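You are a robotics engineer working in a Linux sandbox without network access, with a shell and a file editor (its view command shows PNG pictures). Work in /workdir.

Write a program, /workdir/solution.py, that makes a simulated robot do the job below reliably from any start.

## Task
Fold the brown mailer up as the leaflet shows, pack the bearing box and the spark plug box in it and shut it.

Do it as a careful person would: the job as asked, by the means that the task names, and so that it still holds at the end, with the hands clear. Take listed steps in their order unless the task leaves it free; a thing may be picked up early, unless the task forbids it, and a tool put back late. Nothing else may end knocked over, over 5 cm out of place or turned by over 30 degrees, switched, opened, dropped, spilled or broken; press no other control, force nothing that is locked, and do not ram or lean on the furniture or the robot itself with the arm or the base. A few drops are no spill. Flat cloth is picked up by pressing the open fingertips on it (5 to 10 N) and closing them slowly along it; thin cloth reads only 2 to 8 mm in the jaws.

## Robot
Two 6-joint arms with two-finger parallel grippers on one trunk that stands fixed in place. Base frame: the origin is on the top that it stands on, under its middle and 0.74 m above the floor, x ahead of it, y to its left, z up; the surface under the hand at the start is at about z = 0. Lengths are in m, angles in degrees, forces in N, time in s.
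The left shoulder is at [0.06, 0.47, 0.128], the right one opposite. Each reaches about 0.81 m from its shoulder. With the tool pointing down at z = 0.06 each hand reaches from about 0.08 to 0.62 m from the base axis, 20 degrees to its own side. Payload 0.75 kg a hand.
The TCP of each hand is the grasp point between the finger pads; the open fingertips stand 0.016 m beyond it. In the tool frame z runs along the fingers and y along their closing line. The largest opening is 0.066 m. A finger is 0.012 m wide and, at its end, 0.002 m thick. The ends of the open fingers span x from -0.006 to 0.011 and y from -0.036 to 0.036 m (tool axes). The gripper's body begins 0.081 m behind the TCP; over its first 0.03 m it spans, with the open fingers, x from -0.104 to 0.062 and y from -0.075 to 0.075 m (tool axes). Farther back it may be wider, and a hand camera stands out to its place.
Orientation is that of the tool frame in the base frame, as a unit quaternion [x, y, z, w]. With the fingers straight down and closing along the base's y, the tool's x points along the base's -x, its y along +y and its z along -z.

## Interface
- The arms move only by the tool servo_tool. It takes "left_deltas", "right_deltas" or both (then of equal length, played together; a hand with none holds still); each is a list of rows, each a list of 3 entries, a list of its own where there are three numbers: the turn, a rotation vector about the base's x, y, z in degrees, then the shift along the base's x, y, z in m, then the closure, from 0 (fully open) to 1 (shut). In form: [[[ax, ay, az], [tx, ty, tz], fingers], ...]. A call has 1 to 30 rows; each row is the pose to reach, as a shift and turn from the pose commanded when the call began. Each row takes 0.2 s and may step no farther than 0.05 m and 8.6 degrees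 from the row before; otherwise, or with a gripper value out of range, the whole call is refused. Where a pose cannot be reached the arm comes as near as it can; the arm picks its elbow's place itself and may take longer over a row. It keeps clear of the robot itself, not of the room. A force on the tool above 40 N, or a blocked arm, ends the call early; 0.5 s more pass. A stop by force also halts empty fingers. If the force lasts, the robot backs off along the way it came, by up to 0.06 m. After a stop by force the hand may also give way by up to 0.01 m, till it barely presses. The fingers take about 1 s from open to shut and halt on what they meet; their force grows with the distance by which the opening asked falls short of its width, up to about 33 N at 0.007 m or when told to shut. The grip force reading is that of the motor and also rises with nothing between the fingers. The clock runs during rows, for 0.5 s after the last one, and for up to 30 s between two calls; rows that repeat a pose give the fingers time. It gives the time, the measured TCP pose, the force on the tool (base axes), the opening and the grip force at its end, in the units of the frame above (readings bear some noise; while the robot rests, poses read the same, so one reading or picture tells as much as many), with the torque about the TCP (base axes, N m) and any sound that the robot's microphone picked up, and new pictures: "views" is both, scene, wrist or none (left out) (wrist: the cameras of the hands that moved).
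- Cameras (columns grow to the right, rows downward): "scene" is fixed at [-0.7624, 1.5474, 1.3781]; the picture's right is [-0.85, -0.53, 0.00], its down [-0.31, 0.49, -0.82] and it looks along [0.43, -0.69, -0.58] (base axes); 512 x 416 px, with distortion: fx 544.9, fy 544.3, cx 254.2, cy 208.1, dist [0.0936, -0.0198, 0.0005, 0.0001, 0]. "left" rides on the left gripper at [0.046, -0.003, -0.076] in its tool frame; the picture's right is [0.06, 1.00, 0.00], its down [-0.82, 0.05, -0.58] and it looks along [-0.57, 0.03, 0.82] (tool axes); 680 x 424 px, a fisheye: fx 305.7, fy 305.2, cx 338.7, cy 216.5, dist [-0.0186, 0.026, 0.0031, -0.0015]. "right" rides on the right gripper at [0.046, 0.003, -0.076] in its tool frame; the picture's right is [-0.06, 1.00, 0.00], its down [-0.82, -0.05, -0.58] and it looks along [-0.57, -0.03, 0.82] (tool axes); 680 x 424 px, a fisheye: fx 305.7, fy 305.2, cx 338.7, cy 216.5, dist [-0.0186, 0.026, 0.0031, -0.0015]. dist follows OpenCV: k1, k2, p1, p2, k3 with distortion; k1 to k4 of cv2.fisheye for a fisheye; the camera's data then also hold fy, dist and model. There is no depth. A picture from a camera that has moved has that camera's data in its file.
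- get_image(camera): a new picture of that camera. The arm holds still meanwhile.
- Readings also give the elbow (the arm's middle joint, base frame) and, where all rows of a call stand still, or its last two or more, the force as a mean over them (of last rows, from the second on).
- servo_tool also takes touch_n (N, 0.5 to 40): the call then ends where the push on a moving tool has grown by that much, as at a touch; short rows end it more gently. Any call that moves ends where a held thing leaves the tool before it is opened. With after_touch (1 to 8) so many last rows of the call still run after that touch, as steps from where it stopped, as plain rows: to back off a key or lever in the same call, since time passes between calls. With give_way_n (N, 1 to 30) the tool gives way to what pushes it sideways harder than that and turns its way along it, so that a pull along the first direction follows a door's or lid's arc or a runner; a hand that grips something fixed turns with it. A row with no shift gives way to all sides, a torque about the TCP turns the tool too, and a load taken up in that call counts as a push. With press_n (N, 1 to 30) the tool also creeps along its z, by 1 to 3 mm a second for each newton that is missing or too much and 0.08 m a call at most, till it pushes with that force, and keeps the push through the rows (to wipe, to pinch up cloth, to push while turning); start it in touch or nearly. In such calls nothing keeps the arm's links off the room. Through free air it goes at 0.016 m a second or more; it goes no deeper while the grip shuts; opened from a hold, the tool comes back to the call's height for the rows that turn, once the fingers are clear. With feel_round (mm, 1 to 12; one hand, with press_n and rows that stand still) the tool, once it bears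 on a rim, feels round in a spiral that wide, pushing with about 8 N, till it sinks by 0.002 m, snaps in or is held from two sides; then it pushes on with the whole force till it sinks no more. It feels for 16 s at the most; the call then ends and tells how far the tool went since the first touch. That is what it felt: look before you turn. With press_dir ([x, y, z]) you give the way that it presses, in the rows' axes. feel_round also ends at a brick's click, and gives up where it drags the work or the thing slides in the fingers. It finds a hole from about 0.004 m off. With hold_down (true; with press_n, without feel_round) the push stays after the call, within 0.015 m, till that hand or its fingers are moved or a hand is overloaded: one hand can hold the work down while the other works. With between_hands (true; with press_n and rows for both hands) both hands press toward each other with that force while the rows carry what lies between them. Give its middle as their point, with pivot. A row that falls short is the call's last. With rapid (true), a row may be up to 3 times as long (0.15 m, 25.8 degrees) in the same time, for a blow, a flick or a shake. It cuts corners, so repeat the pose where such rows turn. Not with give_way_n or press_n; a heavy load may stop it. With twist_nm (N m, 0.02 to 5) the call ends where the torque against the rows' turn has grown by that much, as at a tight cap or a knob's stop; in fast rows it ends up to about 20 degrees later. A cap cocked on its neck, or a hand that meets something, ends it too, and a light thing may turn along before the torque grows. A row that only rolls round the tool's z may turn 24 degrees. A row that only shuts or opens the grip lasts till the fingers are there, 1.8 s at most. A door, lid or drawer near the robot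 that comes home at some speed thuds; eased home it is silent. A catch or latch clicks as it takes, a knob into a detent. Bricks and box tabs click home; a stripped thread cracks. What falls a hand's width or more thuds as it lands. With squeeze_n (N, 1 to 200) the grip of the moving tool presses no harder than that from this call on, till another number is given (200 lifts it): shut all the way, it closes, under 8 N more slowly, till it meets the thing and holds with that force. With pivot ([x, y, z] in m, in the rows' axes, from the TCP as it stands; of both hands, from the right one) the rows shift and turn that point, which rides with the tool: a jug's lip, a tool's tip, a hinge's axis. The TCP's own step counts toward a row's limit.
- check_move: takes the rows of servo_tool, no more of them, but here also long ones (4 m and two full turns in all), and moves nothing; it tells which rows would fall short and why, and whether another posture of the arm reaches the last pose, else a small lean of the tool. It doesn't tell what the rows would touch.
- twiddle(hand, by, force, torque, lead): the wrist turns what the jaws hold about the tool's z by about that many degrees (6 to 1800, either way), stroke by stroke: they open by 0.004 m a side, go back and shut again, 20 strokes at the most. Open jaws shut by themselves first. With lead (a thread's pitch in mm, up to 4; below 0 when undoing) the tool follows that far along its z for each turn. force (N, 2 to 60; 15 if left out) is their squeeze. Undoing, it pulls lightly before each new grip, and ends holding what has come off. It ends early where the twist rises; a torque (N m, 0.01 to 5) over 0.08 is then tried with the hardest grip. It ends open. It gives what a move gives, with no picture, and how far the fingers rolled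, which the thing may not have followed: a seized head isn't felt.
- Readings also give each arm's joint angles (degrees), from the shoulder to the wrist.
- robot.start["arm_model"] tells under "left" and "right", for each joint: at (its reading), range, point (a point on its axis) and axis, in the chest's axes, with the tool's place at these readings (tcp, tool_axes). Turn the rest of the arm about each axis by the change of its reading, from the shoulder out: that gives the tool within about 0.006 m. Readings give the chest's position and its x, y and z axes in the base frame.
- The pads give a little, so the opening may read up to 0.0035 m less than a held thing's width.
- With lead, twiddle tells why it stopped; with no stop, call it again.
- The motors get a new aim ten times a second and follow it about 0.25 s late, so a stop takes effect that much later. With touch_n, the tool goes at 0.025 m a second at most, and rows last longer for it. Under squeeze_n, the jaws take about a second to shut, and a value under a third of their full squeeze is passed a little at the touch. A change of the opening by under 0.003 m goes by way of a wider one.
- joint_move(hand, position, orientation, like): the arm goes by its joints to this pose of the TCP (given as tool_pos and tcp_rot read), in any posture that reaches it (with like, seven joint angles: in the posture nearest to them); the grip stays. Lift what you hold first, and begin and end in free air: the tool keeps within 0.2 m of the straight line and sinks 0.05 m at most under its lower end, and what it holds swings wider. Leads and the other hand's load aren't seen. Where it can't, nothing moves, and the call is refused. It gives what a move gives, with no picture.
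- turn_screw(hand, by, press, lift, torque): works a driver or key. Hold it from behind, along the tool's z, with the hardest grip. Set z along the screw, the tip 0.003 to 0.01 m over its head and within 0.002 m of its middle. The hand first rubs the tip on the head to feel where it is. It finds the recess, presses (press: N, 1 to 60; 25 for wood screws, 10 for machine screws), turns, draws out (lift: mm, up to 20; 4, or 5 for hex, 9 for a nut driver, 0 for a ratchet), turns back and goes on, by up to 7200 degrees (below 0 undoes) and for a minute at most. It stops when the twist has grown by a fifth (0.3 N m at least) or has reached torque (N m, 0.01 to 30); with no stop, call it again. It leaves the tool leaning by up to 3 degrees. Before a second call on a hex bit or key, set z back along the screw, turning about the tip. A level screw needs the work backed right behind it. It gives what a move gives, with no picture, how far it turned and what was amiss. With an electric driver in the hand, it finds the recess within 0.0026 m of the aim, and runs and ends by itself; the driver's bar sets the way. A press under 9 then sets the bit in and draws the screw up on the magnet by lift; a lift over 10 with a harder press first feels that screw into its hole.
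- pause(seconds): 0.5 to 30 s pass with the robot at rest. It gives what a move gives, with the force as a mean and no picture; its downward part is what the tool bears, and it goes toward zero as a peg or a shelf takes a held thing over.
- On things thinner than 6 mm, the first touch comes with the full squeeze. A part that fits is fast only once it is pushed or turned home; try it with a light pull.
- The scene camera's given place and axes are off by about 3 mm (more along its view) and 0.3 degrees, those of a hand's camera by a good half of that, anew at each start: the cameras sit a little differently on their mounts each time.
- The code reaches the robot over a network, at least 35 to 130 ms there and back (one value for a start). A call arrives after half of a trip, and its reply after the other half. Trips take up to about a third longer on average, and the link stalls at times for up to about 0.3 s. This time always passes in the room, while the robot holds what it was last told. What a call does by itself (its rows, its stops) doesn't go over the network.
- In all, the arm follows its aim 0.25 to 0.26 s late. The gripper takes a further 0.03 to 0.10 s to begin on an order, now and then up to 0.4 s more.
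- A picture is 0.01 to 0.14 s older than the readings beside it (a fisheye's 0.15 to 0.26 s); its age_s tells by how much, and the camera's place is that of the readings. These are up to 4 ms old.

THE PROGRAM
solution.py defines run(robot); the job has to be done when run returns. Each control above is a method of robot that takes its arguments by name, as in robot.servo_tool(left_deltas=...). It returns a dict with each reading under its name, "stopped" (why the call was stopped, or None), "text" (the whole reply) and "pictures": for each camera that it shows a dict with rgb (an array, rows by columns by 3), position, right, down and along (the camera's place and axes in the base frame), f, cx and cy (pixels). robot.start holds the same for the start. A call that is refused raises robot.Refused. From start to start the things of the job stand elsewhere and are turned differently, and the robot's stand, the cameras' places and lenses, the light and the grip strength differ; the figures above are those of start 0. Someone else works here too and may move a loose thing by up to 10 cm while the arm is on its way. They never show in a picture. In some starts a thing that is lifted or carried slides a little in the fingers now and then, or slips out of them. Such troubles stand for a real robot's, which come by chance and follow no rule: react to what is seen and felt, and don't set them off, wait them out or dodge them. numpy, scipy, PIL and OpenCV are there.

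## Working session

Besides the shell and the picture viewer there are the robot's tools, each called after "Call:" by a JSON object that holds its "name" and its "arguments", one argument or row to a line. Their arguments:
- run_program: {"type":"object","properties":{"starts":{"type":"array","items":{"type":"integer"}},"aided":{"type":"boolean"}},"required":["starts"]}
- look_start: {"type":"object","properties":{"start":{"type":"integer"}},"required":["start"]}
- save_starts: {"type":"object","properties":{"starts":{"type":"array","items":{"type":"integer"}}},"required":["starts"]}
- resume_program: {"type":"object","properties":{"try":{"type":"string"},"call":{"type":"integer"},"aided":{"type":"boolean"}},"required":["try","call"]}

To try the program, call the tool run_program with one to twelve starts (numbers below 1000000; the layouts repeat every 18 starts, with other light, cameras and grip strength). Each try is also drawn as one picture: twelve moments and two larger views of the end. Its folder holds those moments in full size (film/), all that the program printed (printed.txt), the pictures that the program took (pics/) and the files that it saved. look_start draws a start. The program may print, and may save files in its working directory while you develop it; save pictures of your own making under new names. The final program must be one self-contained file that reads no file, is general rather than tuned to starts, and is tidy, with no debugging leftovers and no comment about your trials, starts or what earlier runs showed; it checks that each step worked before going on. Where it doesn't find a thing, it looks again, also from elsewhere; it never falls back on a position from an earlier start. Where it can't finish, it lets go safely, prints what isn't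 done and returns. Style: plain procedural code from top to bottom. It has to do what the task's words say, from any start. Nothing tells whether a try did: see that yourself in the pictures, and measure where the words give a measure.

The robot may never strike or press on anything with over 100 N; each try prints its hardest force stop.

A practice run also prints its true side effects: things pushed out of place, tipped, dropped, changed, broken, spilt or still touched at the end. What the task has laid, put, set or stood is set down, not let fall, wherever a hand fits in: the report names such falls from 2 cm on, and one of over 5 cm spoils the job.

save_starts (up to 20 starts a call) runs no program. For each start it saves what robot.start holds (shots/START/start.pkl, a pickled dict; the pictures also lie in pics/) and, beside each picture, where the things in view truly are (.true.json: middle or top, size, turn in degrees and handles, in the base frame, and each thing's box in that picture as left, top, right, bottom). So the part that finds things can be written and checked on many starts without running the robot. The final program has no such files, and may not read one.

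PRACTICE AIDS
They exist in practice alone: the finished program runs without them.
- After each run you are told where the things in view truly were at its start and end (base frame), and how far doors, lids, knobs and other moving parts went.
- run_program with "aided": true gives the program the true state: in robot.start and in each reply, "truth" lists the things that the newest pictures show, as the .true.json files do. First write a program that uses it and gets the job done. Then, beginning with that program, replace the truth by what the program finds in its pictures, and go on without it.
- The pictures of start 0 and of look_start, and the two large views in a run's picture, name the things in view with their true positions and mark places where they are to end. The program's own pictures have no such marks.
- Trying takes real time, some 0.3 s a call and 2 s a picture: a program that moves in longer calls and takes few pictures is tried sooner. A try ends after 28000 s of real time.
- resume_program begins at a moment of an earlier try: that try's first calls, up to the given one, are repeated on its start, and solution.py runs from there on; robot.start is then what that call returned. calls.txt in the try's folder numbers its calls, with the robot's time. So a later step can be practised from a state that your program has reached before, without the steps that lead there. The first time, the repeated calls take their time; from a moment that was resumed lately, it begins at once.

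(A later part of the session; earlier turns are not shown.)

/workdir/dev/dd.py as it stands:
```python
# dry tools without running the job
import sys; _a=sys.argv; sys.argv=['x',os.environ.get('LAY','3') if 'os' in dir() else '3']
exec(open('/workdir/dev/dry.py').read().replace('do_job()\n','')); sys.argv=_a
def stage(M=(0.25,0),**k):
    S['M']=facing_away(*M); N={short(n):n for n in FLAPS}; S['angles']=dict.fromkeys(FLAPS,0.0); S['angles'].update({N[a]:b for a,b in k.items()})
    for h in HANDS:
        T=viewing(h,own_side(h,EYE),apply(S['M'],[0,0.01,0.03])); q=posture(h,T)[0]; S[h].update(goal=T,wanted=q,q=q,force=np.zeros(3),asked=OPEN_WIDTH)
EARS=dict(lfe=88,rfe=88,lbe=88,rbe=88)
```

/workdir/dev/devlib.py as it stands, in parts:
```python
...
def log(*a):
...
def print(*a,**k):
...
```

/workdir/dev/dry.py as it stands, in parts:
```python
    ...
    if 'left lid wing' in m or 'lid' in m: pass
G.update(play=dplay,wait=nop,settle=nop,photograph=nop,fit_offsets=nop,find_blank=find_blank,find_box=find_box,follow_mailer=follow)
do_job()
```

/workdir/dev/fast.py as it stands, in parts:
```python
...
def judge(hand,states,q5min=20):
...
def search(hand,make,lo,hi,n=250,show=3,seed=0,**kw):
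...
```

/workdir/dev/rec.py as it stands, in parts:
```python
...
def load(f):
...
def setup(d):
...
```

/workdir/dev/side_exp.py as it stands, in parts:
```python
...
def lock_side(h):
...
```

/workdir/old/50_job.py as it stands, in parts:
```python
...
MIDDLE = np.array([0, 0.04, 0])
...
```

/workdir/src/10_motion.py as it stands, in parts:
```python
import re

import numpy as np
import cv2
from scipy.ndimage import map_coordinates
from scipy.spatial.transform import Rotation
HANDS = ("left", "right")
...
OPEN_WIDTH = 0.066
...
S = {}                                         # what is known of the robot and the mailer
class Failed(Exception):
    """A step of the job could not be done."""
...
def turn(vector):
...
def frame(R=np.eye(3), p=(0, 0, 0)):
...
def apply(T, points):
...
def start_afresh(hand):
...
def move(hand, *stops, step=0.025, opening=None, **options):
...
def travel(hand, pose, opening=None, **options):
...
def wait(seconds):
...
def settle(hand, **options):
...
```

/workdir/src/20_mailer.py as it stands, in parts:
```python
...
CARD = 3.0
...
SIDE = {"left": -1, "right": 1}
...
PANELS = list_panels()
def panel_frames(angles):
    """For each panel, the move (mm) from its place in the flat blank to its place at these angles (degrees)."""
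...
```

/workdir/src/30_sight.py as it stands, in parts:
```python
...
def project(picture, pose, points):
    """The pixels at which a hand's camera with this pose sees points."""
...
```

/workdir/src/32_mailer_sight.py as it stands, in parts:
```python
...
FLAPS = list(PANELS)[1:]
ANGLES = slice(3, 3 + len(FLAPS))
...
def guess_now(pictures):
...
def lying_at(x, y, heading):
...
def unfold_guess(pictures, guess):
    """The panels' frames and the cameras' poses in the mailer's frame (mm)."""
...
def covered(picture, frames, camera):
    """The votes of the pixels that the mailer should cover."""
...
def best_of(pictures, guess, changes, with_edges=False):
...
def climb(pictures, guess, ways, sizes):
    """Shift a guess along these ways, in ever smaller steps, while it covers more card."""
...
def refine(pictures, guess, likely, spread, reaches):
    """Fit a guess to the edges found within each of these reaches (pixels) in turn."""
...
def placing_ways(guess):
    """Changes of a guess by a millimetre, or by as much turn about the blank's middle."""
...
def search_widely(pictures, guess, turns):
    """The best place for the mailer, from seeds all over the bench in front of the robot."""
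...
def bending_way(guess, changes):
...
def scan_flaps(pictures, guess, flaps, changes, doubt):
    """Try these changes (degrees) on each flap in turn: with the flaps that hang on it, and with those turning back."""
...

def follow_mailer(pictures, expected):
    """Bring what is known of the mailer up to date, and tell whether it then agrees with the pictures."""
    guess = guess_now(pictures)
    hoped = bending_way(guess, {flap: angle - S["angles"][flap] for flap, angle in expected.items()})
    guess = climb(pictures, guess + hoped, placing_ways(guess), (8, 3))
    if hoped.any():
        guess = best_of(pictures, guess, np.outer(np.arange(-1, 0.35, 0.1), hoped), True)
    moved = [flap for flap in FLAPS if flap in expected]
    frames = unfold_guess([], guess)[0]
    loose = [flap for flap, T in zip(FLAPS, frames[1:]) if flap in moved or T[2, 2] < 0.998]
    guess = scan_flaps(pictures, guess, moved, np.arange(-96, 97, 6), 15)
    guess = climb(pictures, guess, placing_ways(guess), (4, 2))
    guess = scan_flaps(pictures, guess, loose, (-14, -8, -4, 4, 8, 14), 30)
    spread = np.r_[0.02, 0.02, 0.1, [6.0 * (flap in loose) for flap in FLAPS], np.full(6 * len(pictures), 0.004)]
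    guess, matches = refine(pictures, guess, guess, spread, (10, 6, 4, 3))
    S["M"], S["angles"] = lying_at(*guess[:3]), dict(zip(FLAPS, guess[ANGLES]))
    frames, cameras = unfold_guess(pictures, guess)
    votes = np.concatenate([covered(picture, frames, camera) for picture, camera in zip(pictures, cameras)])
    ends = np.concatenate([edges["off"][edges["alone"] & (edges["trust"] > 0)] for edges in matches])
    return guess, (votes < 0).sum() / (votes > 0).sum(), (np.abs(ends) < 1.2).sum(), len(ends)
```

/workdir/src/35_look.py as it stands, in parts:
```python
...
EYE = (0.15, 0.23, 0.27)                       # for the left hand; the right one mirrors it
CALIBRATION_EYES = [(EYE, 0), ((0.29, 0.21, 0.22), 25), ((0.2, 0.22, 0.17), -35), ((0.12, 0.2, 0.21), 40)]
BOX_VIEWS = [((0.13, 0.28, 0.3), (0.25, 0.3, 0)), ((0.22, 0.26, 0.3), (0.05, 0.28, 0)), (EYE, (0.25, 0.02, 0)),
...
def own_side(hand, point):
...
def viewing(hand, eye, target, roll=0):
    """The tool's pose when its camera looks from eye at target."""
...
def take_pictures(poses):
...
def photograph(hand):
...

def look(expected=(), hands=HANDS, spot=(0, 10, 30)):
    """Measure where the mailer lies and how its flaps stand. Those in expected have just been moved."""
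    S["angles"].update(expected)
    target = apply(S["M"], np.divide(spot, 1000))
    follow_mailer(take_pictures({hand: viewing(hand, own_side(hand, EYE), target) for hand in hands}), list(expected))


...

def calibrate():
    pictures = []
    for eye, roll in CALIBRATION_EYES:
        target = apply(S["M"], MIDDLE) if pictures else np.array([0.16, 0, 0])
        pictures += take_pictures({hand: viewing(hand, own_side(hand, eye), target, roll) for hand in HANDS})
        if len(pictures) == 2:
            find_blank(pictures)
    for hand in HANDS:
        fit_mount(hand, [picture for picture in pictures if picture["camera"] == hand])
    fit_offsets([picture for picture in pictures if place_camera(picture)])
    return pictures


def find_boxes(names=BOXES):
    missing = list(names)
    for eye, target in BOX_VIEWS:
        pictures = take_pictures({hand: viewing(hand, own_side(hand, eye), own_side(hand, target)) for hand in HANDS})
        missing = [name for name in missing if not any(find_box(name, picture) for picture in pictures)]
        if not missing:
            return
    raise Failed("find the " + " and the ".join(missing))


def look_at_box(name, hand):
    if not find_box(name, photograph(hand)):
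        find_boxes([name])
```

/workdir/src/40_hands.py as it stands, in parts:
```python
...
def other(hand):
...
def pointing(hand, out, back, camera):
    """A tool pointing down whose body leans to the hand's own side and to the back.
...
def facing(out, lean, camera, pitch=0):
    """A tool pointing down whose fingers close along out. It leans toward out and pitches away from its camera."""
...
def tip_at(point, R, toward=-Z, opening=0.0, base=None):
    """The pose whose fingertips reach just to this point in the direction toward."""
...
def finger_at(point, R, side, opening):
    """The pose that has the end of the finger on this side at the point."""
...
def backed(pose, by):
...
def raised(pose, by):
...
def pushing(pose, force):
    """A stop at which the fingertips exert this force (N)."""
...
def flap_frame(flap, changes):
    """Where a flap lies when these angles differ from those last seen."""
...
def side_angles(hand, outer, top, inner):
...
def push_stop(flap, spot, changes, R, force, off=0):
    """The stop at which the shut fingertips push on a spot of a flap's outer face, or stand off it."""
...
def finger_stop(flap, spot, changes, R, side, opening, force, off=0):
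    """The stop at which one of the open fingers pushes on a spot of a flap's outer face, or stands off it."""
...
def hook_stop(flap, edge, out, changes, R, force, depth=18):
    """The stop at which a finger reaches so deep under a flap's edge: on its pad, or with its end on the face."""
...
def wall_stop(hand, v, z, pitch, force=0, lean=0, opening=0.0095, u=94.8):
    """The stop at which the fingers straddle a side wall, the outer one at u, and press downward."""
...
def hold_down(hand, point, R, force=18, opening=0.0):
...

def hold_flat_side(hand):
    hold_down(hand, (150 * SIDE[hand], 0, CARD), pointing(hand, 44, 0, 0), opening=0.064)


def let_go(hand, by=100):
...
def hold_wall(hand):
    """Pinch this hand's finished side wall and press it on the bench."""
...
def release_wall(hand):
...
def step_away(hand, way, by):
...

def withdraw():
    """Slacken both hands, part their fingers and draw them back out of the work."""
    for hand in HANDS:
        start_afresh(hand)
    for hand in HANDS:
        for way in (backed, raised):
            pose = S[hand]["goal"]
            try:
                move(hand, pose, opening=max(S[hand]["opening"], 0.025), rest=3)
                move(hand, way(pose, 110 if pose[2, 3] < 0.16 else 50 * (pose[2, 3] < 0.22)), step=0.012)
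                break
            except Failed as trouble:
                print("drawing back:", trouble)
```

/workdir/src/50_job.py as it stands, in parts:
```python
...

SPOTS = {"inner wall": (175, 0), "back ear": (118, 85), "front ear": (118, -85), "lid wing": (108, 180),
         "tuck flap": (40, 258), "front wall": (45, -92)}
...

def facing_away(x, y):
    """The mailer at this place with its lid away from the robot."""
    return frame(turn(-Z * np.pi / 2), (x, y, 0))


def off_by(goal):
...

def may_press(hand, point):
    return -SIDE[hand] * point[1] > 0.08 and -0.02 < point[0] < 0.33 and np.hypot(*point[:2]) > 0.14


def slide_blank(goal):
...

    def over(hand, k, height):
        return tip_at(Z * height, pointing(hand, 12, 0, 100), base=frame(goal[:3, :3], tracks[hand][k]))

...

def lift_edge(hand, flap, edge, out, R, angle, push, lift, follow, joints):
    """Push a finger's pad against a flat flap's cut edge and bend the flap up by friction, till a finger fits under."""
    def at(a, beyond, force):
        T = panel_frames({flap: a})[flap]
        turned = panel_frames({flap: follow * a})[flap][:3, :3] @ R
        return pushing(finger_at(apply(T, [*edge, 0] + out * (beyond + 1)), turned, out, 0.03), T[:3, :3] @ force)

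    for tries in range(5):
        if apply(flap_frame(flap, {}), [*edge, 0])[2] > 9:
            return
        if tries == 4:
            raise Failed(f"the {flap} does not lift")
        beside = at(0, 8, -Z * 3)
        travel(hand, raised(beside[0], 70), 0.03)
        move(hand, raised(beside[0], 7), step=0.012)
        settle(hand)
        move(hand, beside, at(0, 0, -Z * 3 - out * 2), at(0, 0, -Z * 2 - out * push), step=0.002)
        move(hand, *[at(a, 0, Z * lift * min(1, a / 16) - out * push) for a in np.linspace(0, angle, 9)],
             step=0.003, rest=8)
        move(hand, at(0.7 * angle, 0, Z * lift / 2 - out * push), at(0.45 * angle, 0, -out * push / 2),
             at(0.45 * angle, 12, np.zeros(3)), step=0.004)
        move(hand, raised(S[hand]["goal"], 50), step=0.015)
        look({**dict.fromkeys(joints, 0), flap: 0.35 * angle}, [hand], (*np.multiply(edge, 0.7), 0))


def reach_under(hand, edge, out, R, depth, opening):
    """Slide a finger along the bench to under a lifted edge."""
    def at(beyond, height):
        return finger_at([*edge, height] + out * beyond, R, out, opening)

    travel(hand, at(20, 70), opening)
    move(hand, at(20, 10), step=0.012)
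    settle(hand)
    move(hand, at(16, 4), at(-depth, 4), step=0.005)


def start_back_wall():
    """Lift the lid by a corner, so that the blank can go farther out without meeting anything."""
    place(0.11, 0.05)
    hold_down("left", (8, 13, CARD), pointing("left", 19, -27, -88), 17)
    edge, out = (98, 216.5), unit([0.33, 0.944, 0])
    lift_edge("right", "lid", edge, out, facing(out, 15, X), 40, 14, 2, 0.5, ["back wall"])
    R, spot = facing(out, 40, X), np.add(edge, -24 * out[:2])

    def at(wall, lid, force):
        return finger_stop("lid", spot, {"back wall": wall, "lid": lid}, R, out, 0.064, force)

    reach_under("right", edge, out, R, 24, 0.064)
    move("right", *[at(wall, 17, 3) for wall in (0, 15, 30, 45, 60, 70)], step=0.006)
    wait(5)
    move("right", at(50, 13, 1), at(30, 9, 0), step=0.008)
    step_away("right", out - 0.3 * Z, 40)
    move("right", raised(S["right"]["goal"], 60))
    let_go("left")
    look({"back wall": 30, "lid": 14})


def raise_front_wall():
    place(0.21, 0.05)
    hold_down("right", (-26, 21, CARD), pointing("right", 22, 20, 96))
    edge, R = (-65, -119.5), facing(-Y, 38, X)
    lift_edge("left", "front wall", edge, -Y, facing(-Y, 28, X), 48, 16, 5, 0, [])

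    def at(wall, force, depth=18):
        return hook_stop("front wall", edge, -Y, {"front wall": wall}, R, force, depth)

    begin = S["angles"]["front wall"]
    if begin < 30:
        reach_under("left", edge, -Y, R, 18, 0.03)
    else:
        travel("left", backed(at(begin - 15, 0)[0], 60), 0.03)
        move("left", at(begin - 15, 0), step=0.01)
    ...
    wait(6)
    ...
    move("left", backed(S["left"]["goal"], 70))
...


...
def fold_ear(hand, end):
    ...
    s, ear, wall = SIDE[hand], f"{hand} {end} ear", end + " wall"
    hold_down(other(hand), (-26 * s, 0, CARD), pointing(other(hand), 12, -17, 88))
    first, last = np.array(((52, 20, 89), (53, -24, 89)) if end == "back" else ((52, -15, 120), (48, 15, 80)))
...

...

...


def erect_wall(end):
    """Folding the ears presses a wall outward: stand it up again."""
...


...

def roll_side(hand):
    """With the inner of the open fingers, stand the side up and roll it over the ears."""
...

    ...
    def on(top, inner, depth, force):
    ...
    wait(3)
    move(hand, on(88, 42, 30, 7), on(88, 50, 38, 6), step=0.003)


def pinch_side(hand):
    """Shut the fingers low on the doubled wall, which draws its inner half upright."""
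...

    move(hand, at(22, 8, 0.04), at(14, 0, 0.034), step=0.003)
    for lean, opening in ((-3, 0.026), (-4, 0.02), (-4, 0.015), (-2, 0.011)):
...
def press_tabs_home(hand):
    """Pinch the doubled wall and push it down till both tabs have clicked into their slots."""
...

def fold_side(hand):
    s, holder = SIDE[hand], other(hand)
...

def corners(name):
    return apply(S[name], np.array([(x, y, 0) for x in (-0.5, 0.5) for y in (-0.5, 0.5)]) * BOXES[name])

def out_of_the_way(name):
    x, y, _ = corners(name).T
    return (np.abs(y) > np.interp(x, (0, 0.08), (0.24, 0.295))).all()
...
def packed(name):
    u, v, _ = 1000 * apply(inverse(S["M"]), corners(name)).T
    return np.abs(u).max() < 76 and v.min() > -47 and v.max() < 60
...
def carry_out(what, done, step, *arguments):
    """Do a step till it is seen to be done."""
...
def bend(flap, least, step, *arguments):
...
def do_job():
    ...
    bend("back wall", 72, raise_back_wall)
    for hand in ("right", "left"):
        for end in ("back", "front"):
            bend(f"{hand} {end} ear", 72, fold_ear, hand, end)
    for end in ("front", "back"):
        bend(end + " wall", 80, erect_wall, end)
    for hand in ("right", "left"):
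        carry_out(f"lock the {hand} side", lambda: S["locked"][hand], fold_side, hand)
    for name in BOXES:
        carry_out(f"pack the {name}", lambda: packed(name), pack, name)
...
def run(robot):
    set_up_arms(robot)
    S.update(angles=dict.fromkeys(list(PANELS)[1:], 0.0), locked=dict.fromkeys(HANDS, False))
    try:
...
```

View /workdir/view/a.png

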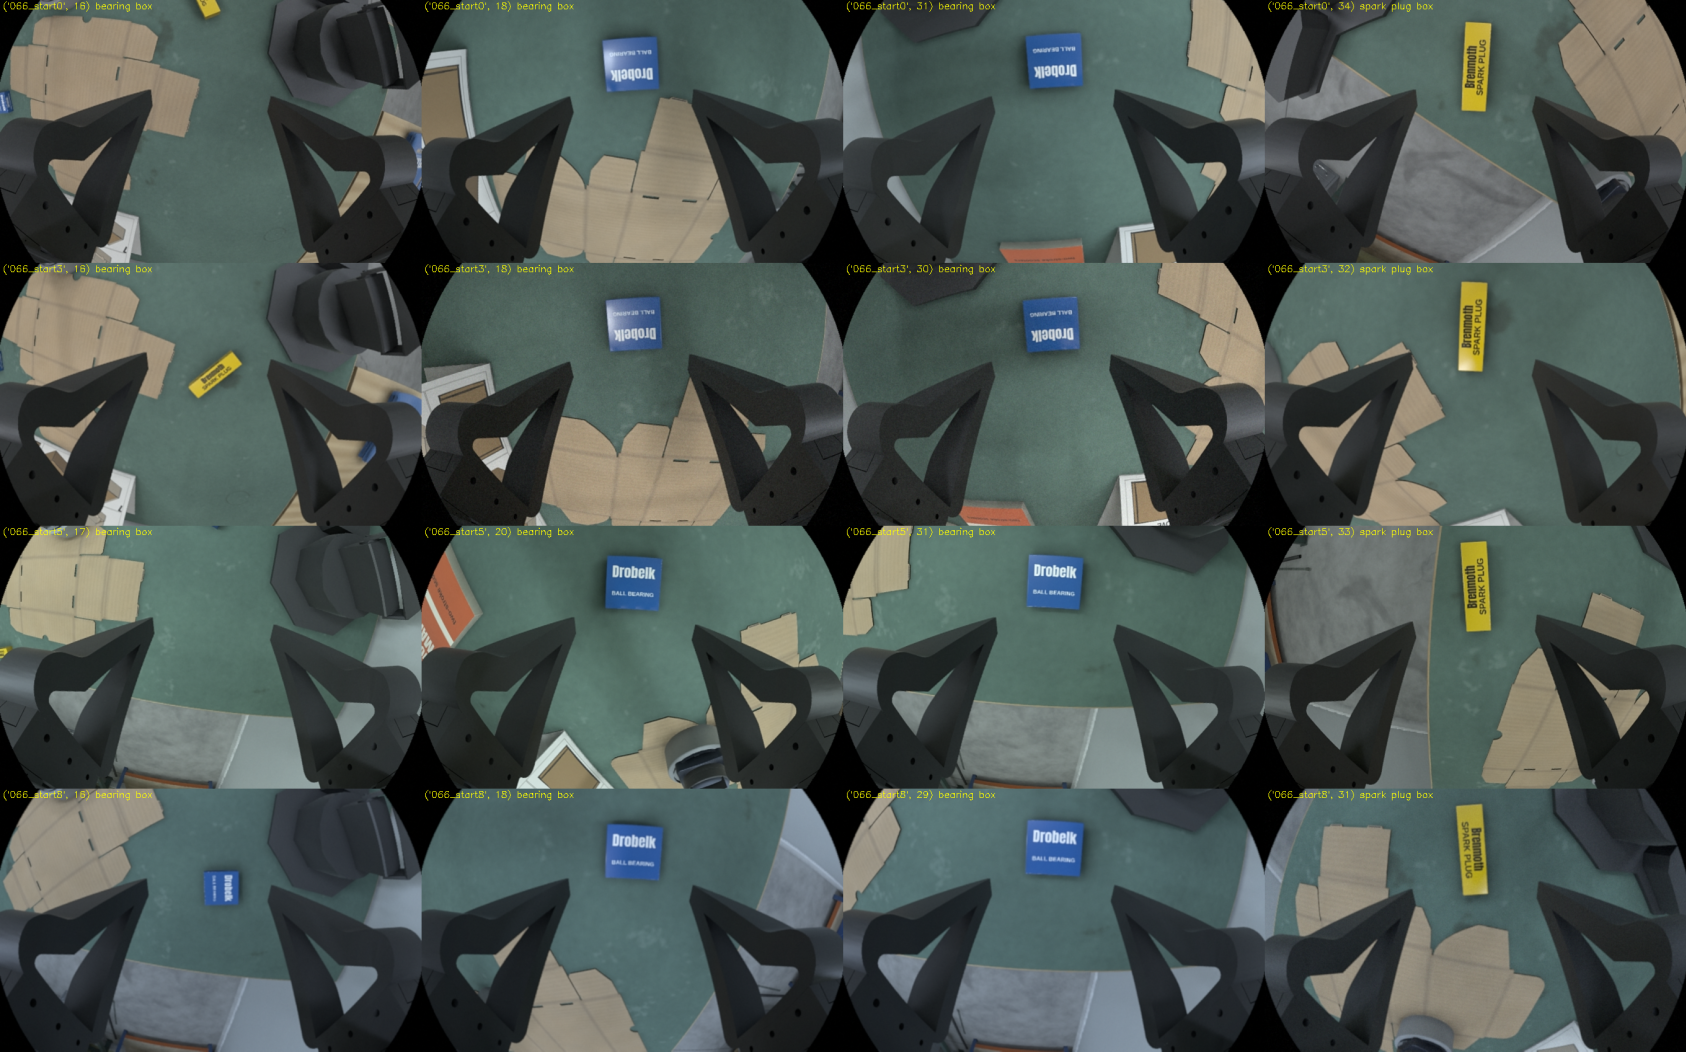

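```bash
cd /workdir && cat > src/33_box_sight.py <<'E'


# ---------------------------------------------------------------- the two boxes in pictures

BOXES = {"bearing box": np.array([0.052, 0.052, 0.018]), "spark plug box": np.array([0.088, 0.024, 0.021])}


def box_corners(name, T):
    return apply(T, np.array([(x, y, z) for z in (0, 1) for x in (-0.5, 0.5) for y in (-0.5, 0.5)]) * BOXES[name])


def patches_of(name, picture):
    """The outlines of what has this box's colour: blue for the bearing, yellow for the spark plug."""
    red, green, blue = np.moveaxis(np.log(picture["colours"]), -1, 0)
    if name == "bearing box":
        coloured = (blue - green > 0.16) & (blue - red > 0.3)
    else:
        coloured = (green - blue > 0.62) & (np.abs(red - green - 0.1) < 0.16) & (green > np.log(45))
    coloured = cv2.morphologyEx(cv2.medianBlur(np.uint8(coloured), 3), cv2.MORPH_CLOSE, np.ones((7, 7)))
    outlines = cv2.findContours(coloured, cv2.RETR_EXTERNAL, cv2.CHAIN_APPROX_SIMPLE)[0]
    return [cv2.convexHull(np.float32(outline)) for outline in outlines if cv2.contourArea(outline) > 350]


def point_under(picture, pixel, height):
    """The point at this height that shows at a pixel."""
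    lens = np.array([(picture["f"], 0, picture["cx"]), (0, picture["fy"], picture["cy"]), (0, 0, 1)])
    flat = cv2.fisheye.undistortPoints(np.reshape(pixel, (1, 1, 2)).astype(float), lens, np.array(picture["dist"]))
    ray = picture["pose"][:3, :3] @ [*flat.ravel(), 1]
    return picture["pose"][:3, 3] + ray * (height - picture["pose"][2, 3]) / min(ray[2], -1e-3)


def fit_box(name, picture, patch):
    """The pose at which a box looks most like a patch, and the share of their pixels that the two have in common."""
    def unlike(values):
        corners = box_corners(name, lying_at(*values * (0.001, 0.001, 0.03)))
        outline = cv2.convexHull(np.float32(project(picture, picture["pose"], corners)))
        common = cv2.intersectConvexConvex(outline, patch)[0]
        return -common / (cv2.contourArea(outline) + cv2.contourArea(patch) - common)

    x, y, _ = 1000 * point_under(picture, cv2.minAreaRect(patch)[0], BOXES[name][2] / 2)
    if not (-150 < x < 480 and abs(y) < 580):
        return 0, None
    begin = min((np.array([x, y, heading]) for heading in range(0, 105, 5)), key=unlike)
    best = minimize(unlike, begin, method="Nelder-Mead",
                    options=dict(initial_simplex=begin + 3 * np.eye(4, 3), xatol=0.1, fatol=1e-3))
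    return -best.fun, lying_at(*best.x * (0.001, 0.001, 0.03))


def find_box(name, pictures):
    """Note where a box lies if these pictures show all of it, and tell whether they do."""
    found = [(cv2.contourArea(patch), *fit_box(name, picture, patch))
             for picture in pictures for patch in patches_of(name, picture)]
    S['found']=found
    found = [option for option in found if option[1] > 0.75]
    if found:
        S[name] = max(found, key=lambda option: option[0] * option[1] ** 8)[2]
    return bool(found)
E
sed -i 's/^from scipy.ndimage import map_coordinates/from scipy.optimize import minimize/' src/10_motion.py; sed -i '/^BOXES = /d' src/35_look.py
cd dev; cat > t38.py <<'E'
from rec import *
from multiprocessing import Pool
cv2.setNumThreads(1)
def one(f):
    d=load(f); d['file']=f; o=[]
    if d['kind'] in('blank','offsets','cal'): return o
    for p in setup(d):
        for n in BOXES:
            t=d['truth'].get(n); find_box(n,[p])
            for a,s,T in S['found']:
                if T is None: continue
                e=1000*(T[:2,3]-t['centre'][:2]) if t else np.full(2,999); per=90 if n[0]=='b' else 180
                o.append((f.split('/')[3]+f[-13:-4],n,d['kind'],a,s,np.hypot(*e),(np.degrees(np.arctan2(T[1,0],T[0,0]))-(t['yaw'] if t else 0)+per/2)%per-per/2,T[:2,3].round(2)))
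    return o
with Pool(2) as p: R=sum(p.map(one,sorted(sum((glob.glob(f'/workdir/runs/{a}/rec_*') for a in sys.argv[1:]),[]))),[])
for n in BOXES:
    print(n)
    for lo,hi in((350,800),(800,2000),(2000,4500),(4500,1e9)):
        G=np.array([r[4:7] for r in R if r[1]==n and lo<=r[3]<hi and r[5]<40]).reshape(-1,3); ok=G[G[:,0]>0.75]
        if len(ok): print(' ',lo,len(G),len(ok),'iou',np.percentile(G[:,0],[0,10,50]),'err',np.percentile(ok[:,1],[50,90,100]),'yaw',np.percentile(abs(ok[:,2]),[50,90,100]))
    for r in sorted((r for r in R if r[1]==n and r[5]>=40),key=lambda r:-r[4])[:5]: print('  false',r)
    for r in sorted((r for r in R if r[1]==n and r[5]<40 and r[3]>3000),key=lambda r:r[4])[:5]: print('  low',r)
E
OMP_NUM_THREADS=1 python3 t38.py '06[567]*'
```

```text
bearing box
  350 193 187 iou [0.092 0.874 0.951] err [ 3.115 11.025 17.915] yaw [ 0.898  3.183 38.669]
  800 36 27 iou [0.199 0.536 0.919] err [ 4.899  8.953 14.545] yaw [ 2.974  5.134 13.544]
  2000 38 31 iou [0.34  0.462 0.961] err [3.531 4.646 5.27 ] yaw [0.549 1.289 7.113]
  4500 29 26 iou [0.528 0.779 0.944] err [2.708 4.609 5.367] yaw [0.519 0.926 0.981]
  false ('067_start5_0050_010', 'bearing box', 'work', 1122.5, np.float64(0.7427434421317737), np.float64(570.600534609), np.float64(44.70633906748671), array([ 0.48, -0.05]))
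  false ('067_start13_0133_029', 'bearing box', 'touch', 798.5, np.float64(0.7373403754648999), np.float64(813.9607895366863), np.float64(-4.649284884260197), array([ 0.39, -0.4 ]))
  false ('067_start2_0136_029', 'bearing box', 'touch', 643.0, np.float64(0.7198902545523843), np.float64(709.9022585742326), np.float64(0.005851029483892489), array([ 0.38, -0.37]))
  false ('067_start13_0137_030', 'bearing box', 'touch', 567.0, np.float64(0.6788928253164479), np.float64(812.0183504701679), np.float64(-5.169895102335204), array([ 0.39, -0.4 ]))
  false ('067_start0_0019_002', 'bearing box', 'work', 1069.5, np.float64(0.6786457268645006), np.float64(436.85701833563115), np.float64(6.445444096680092), array([-0.1 ,  0.04]))
  low ('067_start0_0024_003', 'bearing box', 'work', 3191.5, np.float64(0.3773546728842612), np.float64(18.962285702222488), np.float64(16.103184220882156), array([ 0.23, -0.23]))
  low ('067_start0_0117_025', 'bearing box', 'touch', 3132.5, np.float64(0.48619690776167845), np.float64(12.668004701381308), np.float64(-21.053650784934263), array([ 0.24, -0.21]))
  low ('067_start8_0016_001', 'bearing box', 'work', 3162.5, np.float64(0.48950873125060884), np.float64(5.9957296310017565), np.float64(-0.7511464646650552), array([0.19, 0.31]))
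  low ('067_start8_0052_011', 'bearing box', 'work', 8407.5, np.float64(0.5278679579503984), np.float64(12.785013951072445), np.float64(-16.461378822726545), array([0.2, 0.3]))
  low ('067_start8_0055_012', 'bearing box', 'work', 16089.5, np.float64(0.676498244346415), np.float64(8.607049531742993), np.float64(-0.5478848333335762), array([0.19, 0.3 ]))
spark plug box
  350 106 89 iou [0.287 0.71  0.79 ] err [ 6.043 14.037 22.205] yaw [ 1.026  6.269 21.801]
  800 36 17 iou [0.197 0.418 0.74 ] err [ 4.759  8.426 10.509] yaw [ 4.545 19.943 20.858]
  2000 23 13 iou [0.337 0.543 0.892] err [2.264 4.533 4.651] yaw [0.54  1.587 6.529]
  4500 28 22 iou [0.453 0.671 0.943] err [2.446 4.492 5.006] yaw [0.388 0.763 0.937]
  false ('067_start13_0143_032', 'spark plug box', 'touch', 1005.0, np.float64(0.6258216489819495), np.float64(48.98168181680569), np.float64(84.61455202009029), array([ 0.28, -0.3 ]))
  false ('067_start13_0140_031', 'spark plug box', 'touch', 1146.5, np.float64(0.6054912328133071), np.float64(41.68696187835463), np.float64(80.51272571675389), array([ 0.27, -0.3 ]))
  false ('067_start5_0056_012', 'spark plug box', 'work', 2578.0, np.float64(0.4730360281632767), np.float64(45.99346009834487), np.float64(-76.46140332750099), array([ 0.33, -0.23]))
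  false ('067_start8_0035_006', 'spark plug box', 'work', 961.0, np.float64(0.40390764086788455), np.float64(51.08886427759551), np.float64(61.53991858839561), array([ 0.09, -0.26]))
  false ('067_start2_0017_001', 'spark plug box', 'work', 1984.0, np.float64(0.3668318861314056), np.float64(43.97220497518071), np.float64(-47.89690377686547), array([ 0.21, -0.32]))
  low ('067_start13_0056_012', 'spark plug box', 'work', 6260.5, np.float64(0.45345300449869724), np.float64(4.360661679020783), np.float64(-6.306698644591904), array([ 0.24, -0.29]))
  low ('067_start2_0053_011', 'spark plug box', 'work', 7235.0, np.float64(0.570686334599878), np.float64(27.98289110486813), np.float64(-10.065539796808537), array([ 0.2, -0.3]))
  low ('067_start8_0046_009', 'spark plug box', 'work', 5256.0, np.float64(0.5904953664781636), np.float64(17.126256964028613), np.float64(-13.199539028227434), array([ 0.15, -0.28]))
  low ('067_start13_0020_002', 'spark plug box', 'work', 4145.0, np.float64(0.6100950265434597), np.float64(5.206378094810869), np.float64(11.726076144358672), array([ 0.24, -0.29]))
  low ('067_start13_0053_011', 'spark plug box', 'work', 8675.5, np.float64(0.7049919298627102), np.float64(2.8684371956504955), np.float64(-1.2602078903192933), array([ 0.24, -0.29]))
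```

```bash
cd /workdir && python3 - <<'E'
s=open('src/33_box_sight.py').read()
s=s.replace("coloured = (green - blue > 0.62) & (np.abs(red - green - 0.1) < 0.16) & (green > np.log(45))","coloured = (green - blue > 0.42 + red - green) & (np.abs(red - green - 0.07) < 0.18) & (green > np.log(35))").replace("option[1] > 0.75]","option[1] > 0.8]")
open('src/33_box_sight.py','w').write(s)
E
cd dev; OMP_NUM_THREADS=1 python3 t38.py '06[567]*' | grep -A7 "^spark" | cut -c1-200
cat > t39.py <<'E'
exec(open('dd.py').read())
stage(fw=87,bw=87,lid=15,**EARS)
A1=dict(S['angles'],**{'back wall':89,'lid':19,'front wall':88}); A2=dict(S['angles'],**{'back wall':72,'front wall':76})
def others():
    o=[]
    for end in('front','back'):
        R = pointing("right", 50, 40, 100) if end == "back" else pointing("right", 12, -32, -80)
        for a in(55,93): o.append((push_stop(end+' wall', (75, 97 if end == "back" else -100), {end+' wall': a}, R, 0)[0],0.0))
    s=1
    for top,inner,depth in((10,30,17),(92,35,17),(88,50,38)): o.append((finger_stop('right inner wall',(163.2+depth,-15),side_angles('right',90,top,inner),facing(X,15,Y,12),-X,0.04,0,1)[0],0.04))
    o.append((hook_stop('right inner wall',(224.5,0),X,side_angles('right',70,12,50),facing(X,38,-Y,5),0)[0],0.03))
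    return o
O=others()
def make(u,v,out,back,cam):
    T=tip_at((u,v,CARD),pointing('left',out,back,cam))
    return [(backed(T,b),0.0,A1,None,0) for b in(100,70,40,0)]+[(T,0.0,A2,p,o) for p,o in O]
print(judge('left',make(-10,-5,20,-8,100)))
for sd in(0,1): search('left',make,(-25,-20,5,-25,60),(10,20,35,0,130),n=260,seed=sd)
E
python3 t39.py
```

```text
spark plug box
  350 211 197 iou [0.146 0.805 0.87 ] err [ 6.308 11.107 20.968] yaw [ 1.54   3.069 18.067]
  800 36 24 iou [0.261 0.448 0.781] err [ 6.644 10.793 25.385] yaw [ 2.68  18.381 20.243]
  2000 25 19 iou [0.421 0.565 0.868] err [2.661 3.544 4.486] yaw [0.483 0.544 5.232]
  4500 29 24 iou [0.488 0.699 0.935] err [2.577 4.486 6.615] yaw [0.565 0.928 1.095]
  false ('067_start13_0143_032', 'spark plug box', 'touch', 1073.5, np.float64(0.6364370237031527), np.float64(47.77273264778572), np.float64(84.01541507052758), array([ 0.28, -0.3 ]))
  false ('067_start13_0140_031', 'spark plug box', 'touch', 1237.0, np.float64(0.6252906421830136), np.float64(42.782950777382965), np.float64(79.78068792506531), array([ 0.27, -0.3 ]))
  false ('067_start0_0032_005', 'spark plug box', 'work', 377.0, np.float64(0.6040269759926642), np.float64(55.682851300723065), np.float64(-37.64687859820617), array([-0.03,  0.23]))
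((np.float64(-8.455791473388672), 'cam/tuck flap'), [array([  68.,    9.,  105.,    0.,   46., -120.]), array([  68.,   13.,  105.,    0.,   41., -120.]), array([  68.,   17.,  104.,    0.,   38., -120.]), array([  68.,   23.,  103.,    0.,   33., -120.]), array([  68.,   23.,  103.,    0.,   33., -120.]), array([  68.,   23.,  103.,    0.,   33., -120.]), array([  68.,   23.,  103.,    0.,   33., -120.]), array([  68.,   23.,  103.,    0.,   33., -120.]), array([  68.,   23.,  103.,    0.,   33., -120.]), array([  68.,   23.,  103.,    0.,   33., -120.]), array([  68.,   23.,  103.,    0.,   33., -120.]), array([  68.,   23.,  103.,    0.,   33., -120.])])
5.9 cam/lid [-25.   8.   9. -19. 114.] [  77.   13.   97.  -19.   58. -118.] [  73.   25.   99.  -22.   44. -116.]
5.9 cam/lid [-25.   8.   9. -19. 114.] [  77.   13.   97.  -19.   58. -118.] [  73.   25.   99.  -22.   44. -116.]
5.8 root+1/front wall [-25.   8.   8. -19. 114.] [  77.   14.   96.  -19.   59. -119.] [  73.   26.   98.  -22.   45. -117.]
8.1 rail/rail* [-23.   7.  11. -21.  95.] [ 78.  12. 100. -22.  55. -94.] [ 74.  25. 100. -26.  41. -92.]
8.0 finger+1/front wall [-23.   9.  11. -22.  97.] [ 78.  12. 100. -24.  54. -95.] [ 74.  25. 101. -28.  41. -93.]
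7.9 finger+1/front wall [-20.   8.  11. -21.  98.] [ 78.  13.  99. -22.  55. -98.] [ 74.  25. 100. -26.  42. -95.]
```

```bash
cd /workdir && python3 - <<'E'
def sub(f,a,b):
    s=open(f).read(); assert s.count(a)==1,(f,a,s.count(a)); open(f,'w').write(s.replace(a,b))
def between(f,a,b,new):
    s=open(f).read(); i=s.index(a); j=s.index(b,i) if b else len(s); open(f,'w').write(s[:i]+new+s[j:])
J='src/50_job.py'; H='src/40_hands.py'; L='src/35_look.py'; V='src/32_mailer_sight.py'
open('dev/ed.py','w').write('''def sub(f,a,b):
    s=open(f).read(); assert s.count(a)==1,(f,a,s.count(a)); open(f,'w').write(s.replace(a,b))
def between(f,a,b,new):
    s=open(f).read(); i=s.index(a); j=s.index(b,i) if b else len(s); open(f,'w').write(s[:i]+new+s[j:])
J='/workdir/src/50_job.py'; H='/workdir/src/40_hands.py'; L='/workdir/src/35_look.py'; V='/workdir/src/32_mailer_sight.py'; MO='/workdir/src/10_motion.py'; B='/workdir/src/33_box_sight.py'; P='/workdir/src/30_sight.py'
''')
between(J,'SPOTS = {','def facing_away','''SPOTS = [("inner wall", 175, 0), ("inner wall", 205, 0), ("back ear", 118, 85), ("front ear", 118, -85),
         ("lid wing", 108, 180), ("tuck flap", 40, 258), ("front wall", 45, -92)]


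def flat_spots():
    """Spots (m) to press on, where card still lies on the bench."""
    frames = panel_frames(S["angles"])
    spots = np.array([apply(frames[flap if flap in frames else f"{hand} {flap}"], (u * SIDE[hand], v, 0))
                      for flap, u, v in SPOTS for hand in HANDS])
    return spots[spots[:, 2] < 8] * (0.001, 0.001, 0)


''')
between(J,'def may_press','    def over(','''def may_press(hand, points):
    """Whether a hand can press at these points, clear of the mast and the other arm."""
    x, y = points[:, 0], -SIDE[hand] * points[:, 1]
    return (y > np.interp(x, (0.17, 0.22), (0.085, -0.07))) & (y < 0.33) & (-0.02 < x) & (x < 0.33) & (np.hypot(x, y) > 0.135)


def slide_blank(goal):
    """One stroke toward goal, with a fingertip of each hand pressed on the blank."""
    distance, angle = off_by(goal)
    steps = [(t, 0) for t in np.linspace(0, 1, int(distance / 0.008) + 2)]
    steps += [(1, t) for t in np.linspace(0, 1, int(abs(angle) / 0.04) + 2)]
    begin, end = apply(S["M"], MIDDLE), apply(goal, MIDDLE)
    way = []
    for shift, swing in steps:
        R = turn(Z * angle * swing * 1.05) @ S["M"][:3, :3]
        way.append(frame(R, begin + (end - begin) * shift * 1.05 - R @ MIDDLE))
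    options = []
    for left, right in permutations(np.array([apply(T, flat_spots()) for T in way]).swapaxes(0, 1), 2):
        fine = may_press("left", left) & may_press("right", right) & (left[:, 1] - right[:, 1] > 0.16)
        options.append(([*fine, False].index(False), -abs(np.linalg.norm(left[0] - right[0]) - 0.34), left, right))
    count, _, *tracks = max(options, key=lambda option: option[:2], default=(0, 0))
    if count < 2:
        raise Failed("the blank lies where the hands cannot move it")
    tracks = dict(zip(HANDS, tracks))

''')
sub('src/10_motion.py','import re\n','import re\nfrom itertools import permutations\n')
between(J,'def lift_edge','def reach_under','''def edge_stop(flap, edge, out, R, follow, angle, beyond, force):
    """The stop at which a finger's end meets a flap's cut edge. The tool turns by this share of the flap's angle."""
    T = panel_frames({flap: angle})[flap]
    R = panel_frames({flap: follow * angle})[flap][:3, :3] @ R
    return pushing(finger_at(apply(T, [*edge, 0] + out * (beyond + 1)), R, out, 0.03), T[:3, :3] @ force)


def prise_up(hand, flap, edge, out, R, follow, angle, push, lift):
    """Push a finger against a flat flap's cut edge and bend the flap up by friction.
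    Each attempt feels for the edge at another height."""
    S["prised"][flap] = attempt = S["prised"].get(flap, -1) + 1
    at = partial(edge_stop, flap, edge, out, R, follow)
    down = -Z * (2, 0, 4, -2)[attempt % 4]
    beside = at(0, 4.5, down)
    travel(hand, raised(beside[0], 70), 0.03)
    move(hand, raised(beside[0], 7), step=0.012)
    settle(hand)
    move(hand, beside, at(0, 0, down - out * 2), at(0, 0, down - out * push), step=0.002)
    move(hand, *[at(a, 0, Z * lift * min(1, a / 16) - out * push) for a in np.linspace(0, angle, 9)], step=0.003, rest=8)


def lift_edge(hand, flap, edge, out, R, follow, angle, push, lift):
    """Bend a flat flap up till a finger fits under its edge."""
    at = partial(edge_stop, flap, edge, out, R, follow)
    for attempt in range(5):
        if apply(flap_frame(flap, {}), [*edge, 0])[2] > 9:
            return
        if attempt == 4:
            raise Failed(f"the {flap} does not lift")
        prise_up(hand, flap, edge, out, R, follow, angle, push, lift)
        move(hand, at(0.7 * angle, 0, Z * lift / 2 - out * push), at(0.45 * angle, 0, -out * push / 2),
             at(0.45 * angle, 12, np.zeros(3)), step=0.004)
        move(hand, raised(S[hand]["goal"], 50), step=0.015)
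        look({flap: 0.35 * angle}, [hand], (*np.multiply(edge, 0.7), 0))


''')
sub('src/10_motion.py','from itertools','from functools import partial\nfrom itertools')
sub(J,'facing(out, 15, X), 40, 14, 2, 0.5, ["back wall"])','facing(out, 15, X), 0.5, 40, 14, 2)')
sub(J,'facing(-Y, 28, X), 48, 16, 5, 0, [])','facing(-Y, 28, X), 0, 48, 16, 5)')
sub(J,'hold_down(other(hand), (-26 * s, 0, CARD), pointing(other(hand), 12, -17, 88))','hold_base(other(hand))')
between(J,'def erect_wall','def roll_side','''def erect_wall(hand, end):
    """Folding the ears presses a wall outward: stand it up again."""
    s, wall, inward = SIDE[hand], end + " wall", -Y if end == "back" else Y
    hold_base(other(hand))
    R = pointing(hand, 50, 40, 100) if end == "back" else pointing(hand, 12, -32, -80)
    begin = min(S["angles"][wall], 75) - 20
    poses = [push_stop(wall, (75 * s, 97 if end == "back" else -100), {wall: a}, R, 0)[0] for a in np.linspace(begin, 93, 4)]
    beside = tip_at((200 * s, 50, 100), pointing(hand, 30, 10, 80))
    approach = [beside, backed(poses[0], 70)] if end == "back" else [backed(poses[0], 70)]
    for pose in approach:
        travel(hand, pose, 0.0)
    move(hand, poses[0], step=0.012)
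    move(hand, *poses[1:-1], pushing(poses[-1], inward * 3), step=0.005, rest=15)
    move(hand, *poses[::-1], step=0.008)
    for pose in approach[::-1]:
        travel(hand, pose)
    let_go(other(hand))
    look({wall: 86})


# ---------------------------------------------------------------- side walls

def hold_for_side(holder):
    if S["locked"][holder]:
        hold_wall(holder)
    else:
        hold_base(holder)


def release_for_side(holder):
    if S["locked"][holder]:
        release_wall(holder)
    else:
        let_go(holder)


def raise_side(hand):
    """Prise a flat side up by its edge, which brings the finger under it, and lift it on."""
    s, flap, edge = SIDE[hand], hand + " inner wall", (224.5 * SIDE[hand], 0)
    hold_for_side(other(hand))
    prise_up(hand, flap, edge, s * X, facing(s * X, 15, -Y, 7), -0.45, 50, 15, 4)

    def at(outer, rest, force):
        return hook_stop(flap, edge, s * X, side_angles(hand, outer, 0.2 * rest, 0.8 * rest), facing(s * X, 38, -Y, 5), force)

    move(hand, at(12, 42, 3), at(30, 52, 3), at(50, 58, 3), at(70, 62, 3), step=0.006)
    wait(4)
    move(hand, at(55, 52, 1), at(40, 42, 0), at(25, 32, 0), step=0.008)
    move(hand, backed(S[hand]["goal"], 50), raised(backed(S[hand]["goal"], 80), 30), step=0.015)
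    release_for_side(other(hand))
    look(side_angles(hand, 50, 3, 6))


''')
sub(J,'''    move(hand, on(88, 42, 30, 7), on(88, 50, 38, 6), step=0.003)
''','''    move(hand, on(88, 42, 30, 7), on(88, 50, 38, 6), step=0.003)
    move(hand, (*wall_stop(hand, -15, 25, 12, 0, 15, 0.033, 96), 0.033), step=0.003, rest=2)
''')
sub(J,'move(hand, at(22, 8, 0.04), at(14, 0, 0.034), step=0.003)','move(hand, at(21, 8, 0.034), at(14, 0, 0.034), step=0.003)')
between(J,'def fold_side','# ---------------------------------------------------------------- the two boxes','''def lock_side(hand):
    s, holder = SIDE[hand], other(hand)
    bend(hand + " outer wall", 25, raise_side, hand)
    for end in ("front", "back"):
        if S["angles"][end + " wall"] < 83.5:  # else the ears' corners stand in the way
            erect_wall(holder, end)
    hold_for_side(holder)
    S["clicks"] = 0
    roll_side(hand)
    if not S["locked"][holder]:
        let_go(holder, 60)
        step_away(holder, [-s, -0.25, 0.1], 110)
        hold_flat_side(holder)
    pinch_side(hand)
    press_tabs_home(hand)
    release_for_side(holder)
    look(side_angles(hand, 90, 82, 97))
    S["locked"][hand] = S["clicks"] >= 2 and S["angles"][hand + " outer wall"] > 80


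''')
sub(J,'''    for end in ("front", "back"):
        bend(end + " wall", 80, erect_wall, end)
    for hand in ("right", "left"):
        carry_out(f"lock the {hand} side", lambda: S["locked"][hand], fold_side, hand)
''','''    for hand in ("right", "left"):
        carry_out(f"lock the {hand} side", lambda: S["locked"][hand], lock_side, hand)
''')
sub(J,'locked=dict.fromkeys(HANDS, False))','locked=dict.fromkeys(HANDS, False), prised={})')
sub(J,'dict.fromkeys(list(PANELS)[1:], 0.0)','dict.fromkeys(FLAPS, 0.0)')
between(J,'def corners(name)','def out_of_the_way','')
sub(J,'x, y, _ = corners(name).T','x, y, _ = box_corners(name, S[name]).T')
sub(J,'corners(name)).T','box_corners(name, S[name])).T')
s=open(J).read().replace('wait(6)','wait(12)'); open(J,'w').write(s)
sub(H,'def hold_flat_side','''def hold_base(hand):
    hold_down(hand, (23 * SIDE[hand], 7, CARD), pointing(hand, 11, -20, 94))


def hold_flat_side''')
between(H,'def withdraw',None,'''def withdraw():
    """Slacken both hands, part their fingers and draw them back out of the work."""
    for hand in HANDS:
        start_afresh(hand)
    for hand in HANDS:
        for way in (partial(above, hand), raised):
            pose = raised(S[hand]["goal"], 4)
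            try:
                move(hand, pose, step=0.002, opening=S[hand]["opening"])
                move(hand, pose, opening=min(max(S[hand]["opening"] + 0.01, 0.025), OPEN_WIDTH), rest=3)
                move(hand, way(pose, 110 if pose[2, 3] < 0.16 else 50 * (pose[2, 3] < 0.22)), step=0.012)
                break
            except Failed as trouble:
                print("drawing back:", trouble)
''')
between(L,'def look(','def calibrate','''def look(expected=None, hands=HANDS, spot=(0, 10, 30)):
    """Measure where the mailer lies and how its flaps stand. Those in expected have just been moved to about these angles."""
    for eye, roll in VIEWS:
        target = apply(S["M"], np.divide(spot, 1000))
        pictures = take_pictures({hand: viewing(hand, own_side(hand, eye), target, roll) for hand in hands})
        if follow_mailer(pictures, expected or {}) or recover_mailer(pictures, expected or {}):
            return
    raise Failed("the mailer is not seen in any shape that it should have")


def look_at_all():
    look(dict(S["angles"]))


''')
sub(L,'CALIBRATION_EYES = [','VIEWS = [(EYE, 0), ((0.27, 0.25, 0.3), 15), ((0.12, 0.2, 0.33), -20)]\nCALIBRATION_EYES = [')
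sub(L,'if not any(find_box(name, picture) for picture in pictures)]','if not find_box(name, pictures)]')
sub(L,'find_box(name, photograph(hand))','find_box(name, [photograph(hand)])')
between(V,'def follow_mailer',None,'''def fit_mailer(pictures, guess, moved):
    """Fit the mailer, starting from a guess. Keep the result and say so if it agrees with the pictures."""
    frames = unfold_guess([], guess)[0]
    tilted = [flap for flap, T in zip(FLAPS, frames[1:]) if T[2, 2] < 0.998]
    loose = [flap for flap in FLAPS if (flap in moved or flap in tilted) and (flap in tilted or "top" not in flap)]
    guess = scan_flaps(pictures, guess, [flap for flap in loose if flap in moved], np.arange(-96, 97, 6), 15)
    guess = climb(pictures, guess, placing_ways(guess), (4, 2))
    guess = scan_flaps(pictures, guess, loose, (-14, -8, -4, 4, 8, 14), 30)
    spread = np.r_[0.02, 0.02, 0.1, [6.0 * (flap in loose) for flap in FLAPS], np.full(6 * len(pictures), 0.004)]
    guess, matches = refine(pictures, guess, guess, spread, (10, 6, 4, 3))
    frames, cameras = unfold_guess(pictures, guess)
    votes = np.concatenate([covered(picture, frames, camera) for picture, camera in zip(pictures, cameras)])
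    close = np.concatenate([np.abs(edges["off"][edges["alone"] & (edges["trust"] > 0)]) < 1.2 for edges in matches])
    S['fit']=(guess,(votes < 0).sum() / (votes > 0).sum(),close.sum(),len(close))
    if (votes < 0).sum() > 0.07 * (votes > 0).sum() or close.sum() < max(50 * len(pictures), 0.8 * len(close)):
        return False
    S.update(M=lying_at(*guess[:3]), angles=dict(zip(FLAPS, guess[ANGLES])))
    return True


def follow_mailer(pictures, expected):
    guess = guess_now(pictures)
    hoped = bending_way(guess, {flap: angle - S["angles"][flap] for flap, angle in expected.items()})
    guess = climb(pictures, guess + hoped, placing_ways(guess), (8, 3))
    if hoped.any():
        guess = best_of(pictures, guess, np.outer(np.arange(-1, 0.35, 0.1), hoped), True)
    return fit_mailer(pictures, guess, expected)


def recover_mailer(pictures, expected):
    """Seek the mailer all over, and doubt every flap."""
    guess = guess_now(pictures)
    hoped = bending_way(guess, {flap: angle - S["angles"][flap] for flap, angle in expected.items()})
    seeds = [search_widely(pictures, guess + share * hoped, np.arange(-60, 61, 30)) for share in (0, 1)]
    guess = best_of(pictures, 0, seeds)
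    guess = scan_flaps(pictures, guess, [flap for flap in FLAPS if "top" not in flap], np.arange(-96, 97, 8), 40)
    return fit_mailer(pictures, climb(pictures, guess, placing_ways(guess), (8, 3)), FLAPS)
''')
E
cd dev && sed -i 's/locked=dict.fromkeys(HANDS, False))/locked=dict.fromkeys(HANDS, False),prised={})/' off.py && sed -i "s/G.update(play=dplay/G.update(fit_mount=nop,place_camera=nop,play=dplay/; s/photograph=nop/photograph=lambda h:dict(camera=h)/" dry.py && python3 dry.py 4 2>&1 | cut -c1-200
```

```text
turn the blank round: the left hand cannot reach [0.067 0.3   0.076]
l withdraw 151 withdraw  lim2=4 [ 51 -25 117  11  94  58]
l withdraw 152 withdraw  lim2=4 [ 51 -25 117  11  94  58]
turn the blank round: the left hand cannot reach [0.067 0.3   0.076]
turn the blank round: the left hand cannot reach [0.067 0.3   0.076]
turn the blank round: the left hand cannot reach [0.067 0.3   0.076]
Traceback (most recent call last):
  File "/workdir/dev/dry.py", line 49, in <module>
    do_job()
    ~~~~~~^^
  File "/workdir/src/50_job.py", line 549, in do_job
    carry_out("turn the blank round", lambda: abs(off_by(facing_away(0.11, 0.05))[1]) < 0.25 and off_by(facing_away(0.13, 0.02))[0] < 0.07,
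    ~~~~~~~~~^^^^^^^^^^^^^^^^^^^^^^^^^^^^^^^^^^^^^^^^^^^^^^^^^^^^^^^^^^^^^^^^^^^^^^^^^^^^^^^^^^^^^^^^^^^^^^^^^^^^^^^^^^^^^^^^^^^^^^^^^^^^^^
  File "/workdir/src/50_job.py", line 537, in carry_out
    raise Failed(what)
off.Failed: turn the blank round
```

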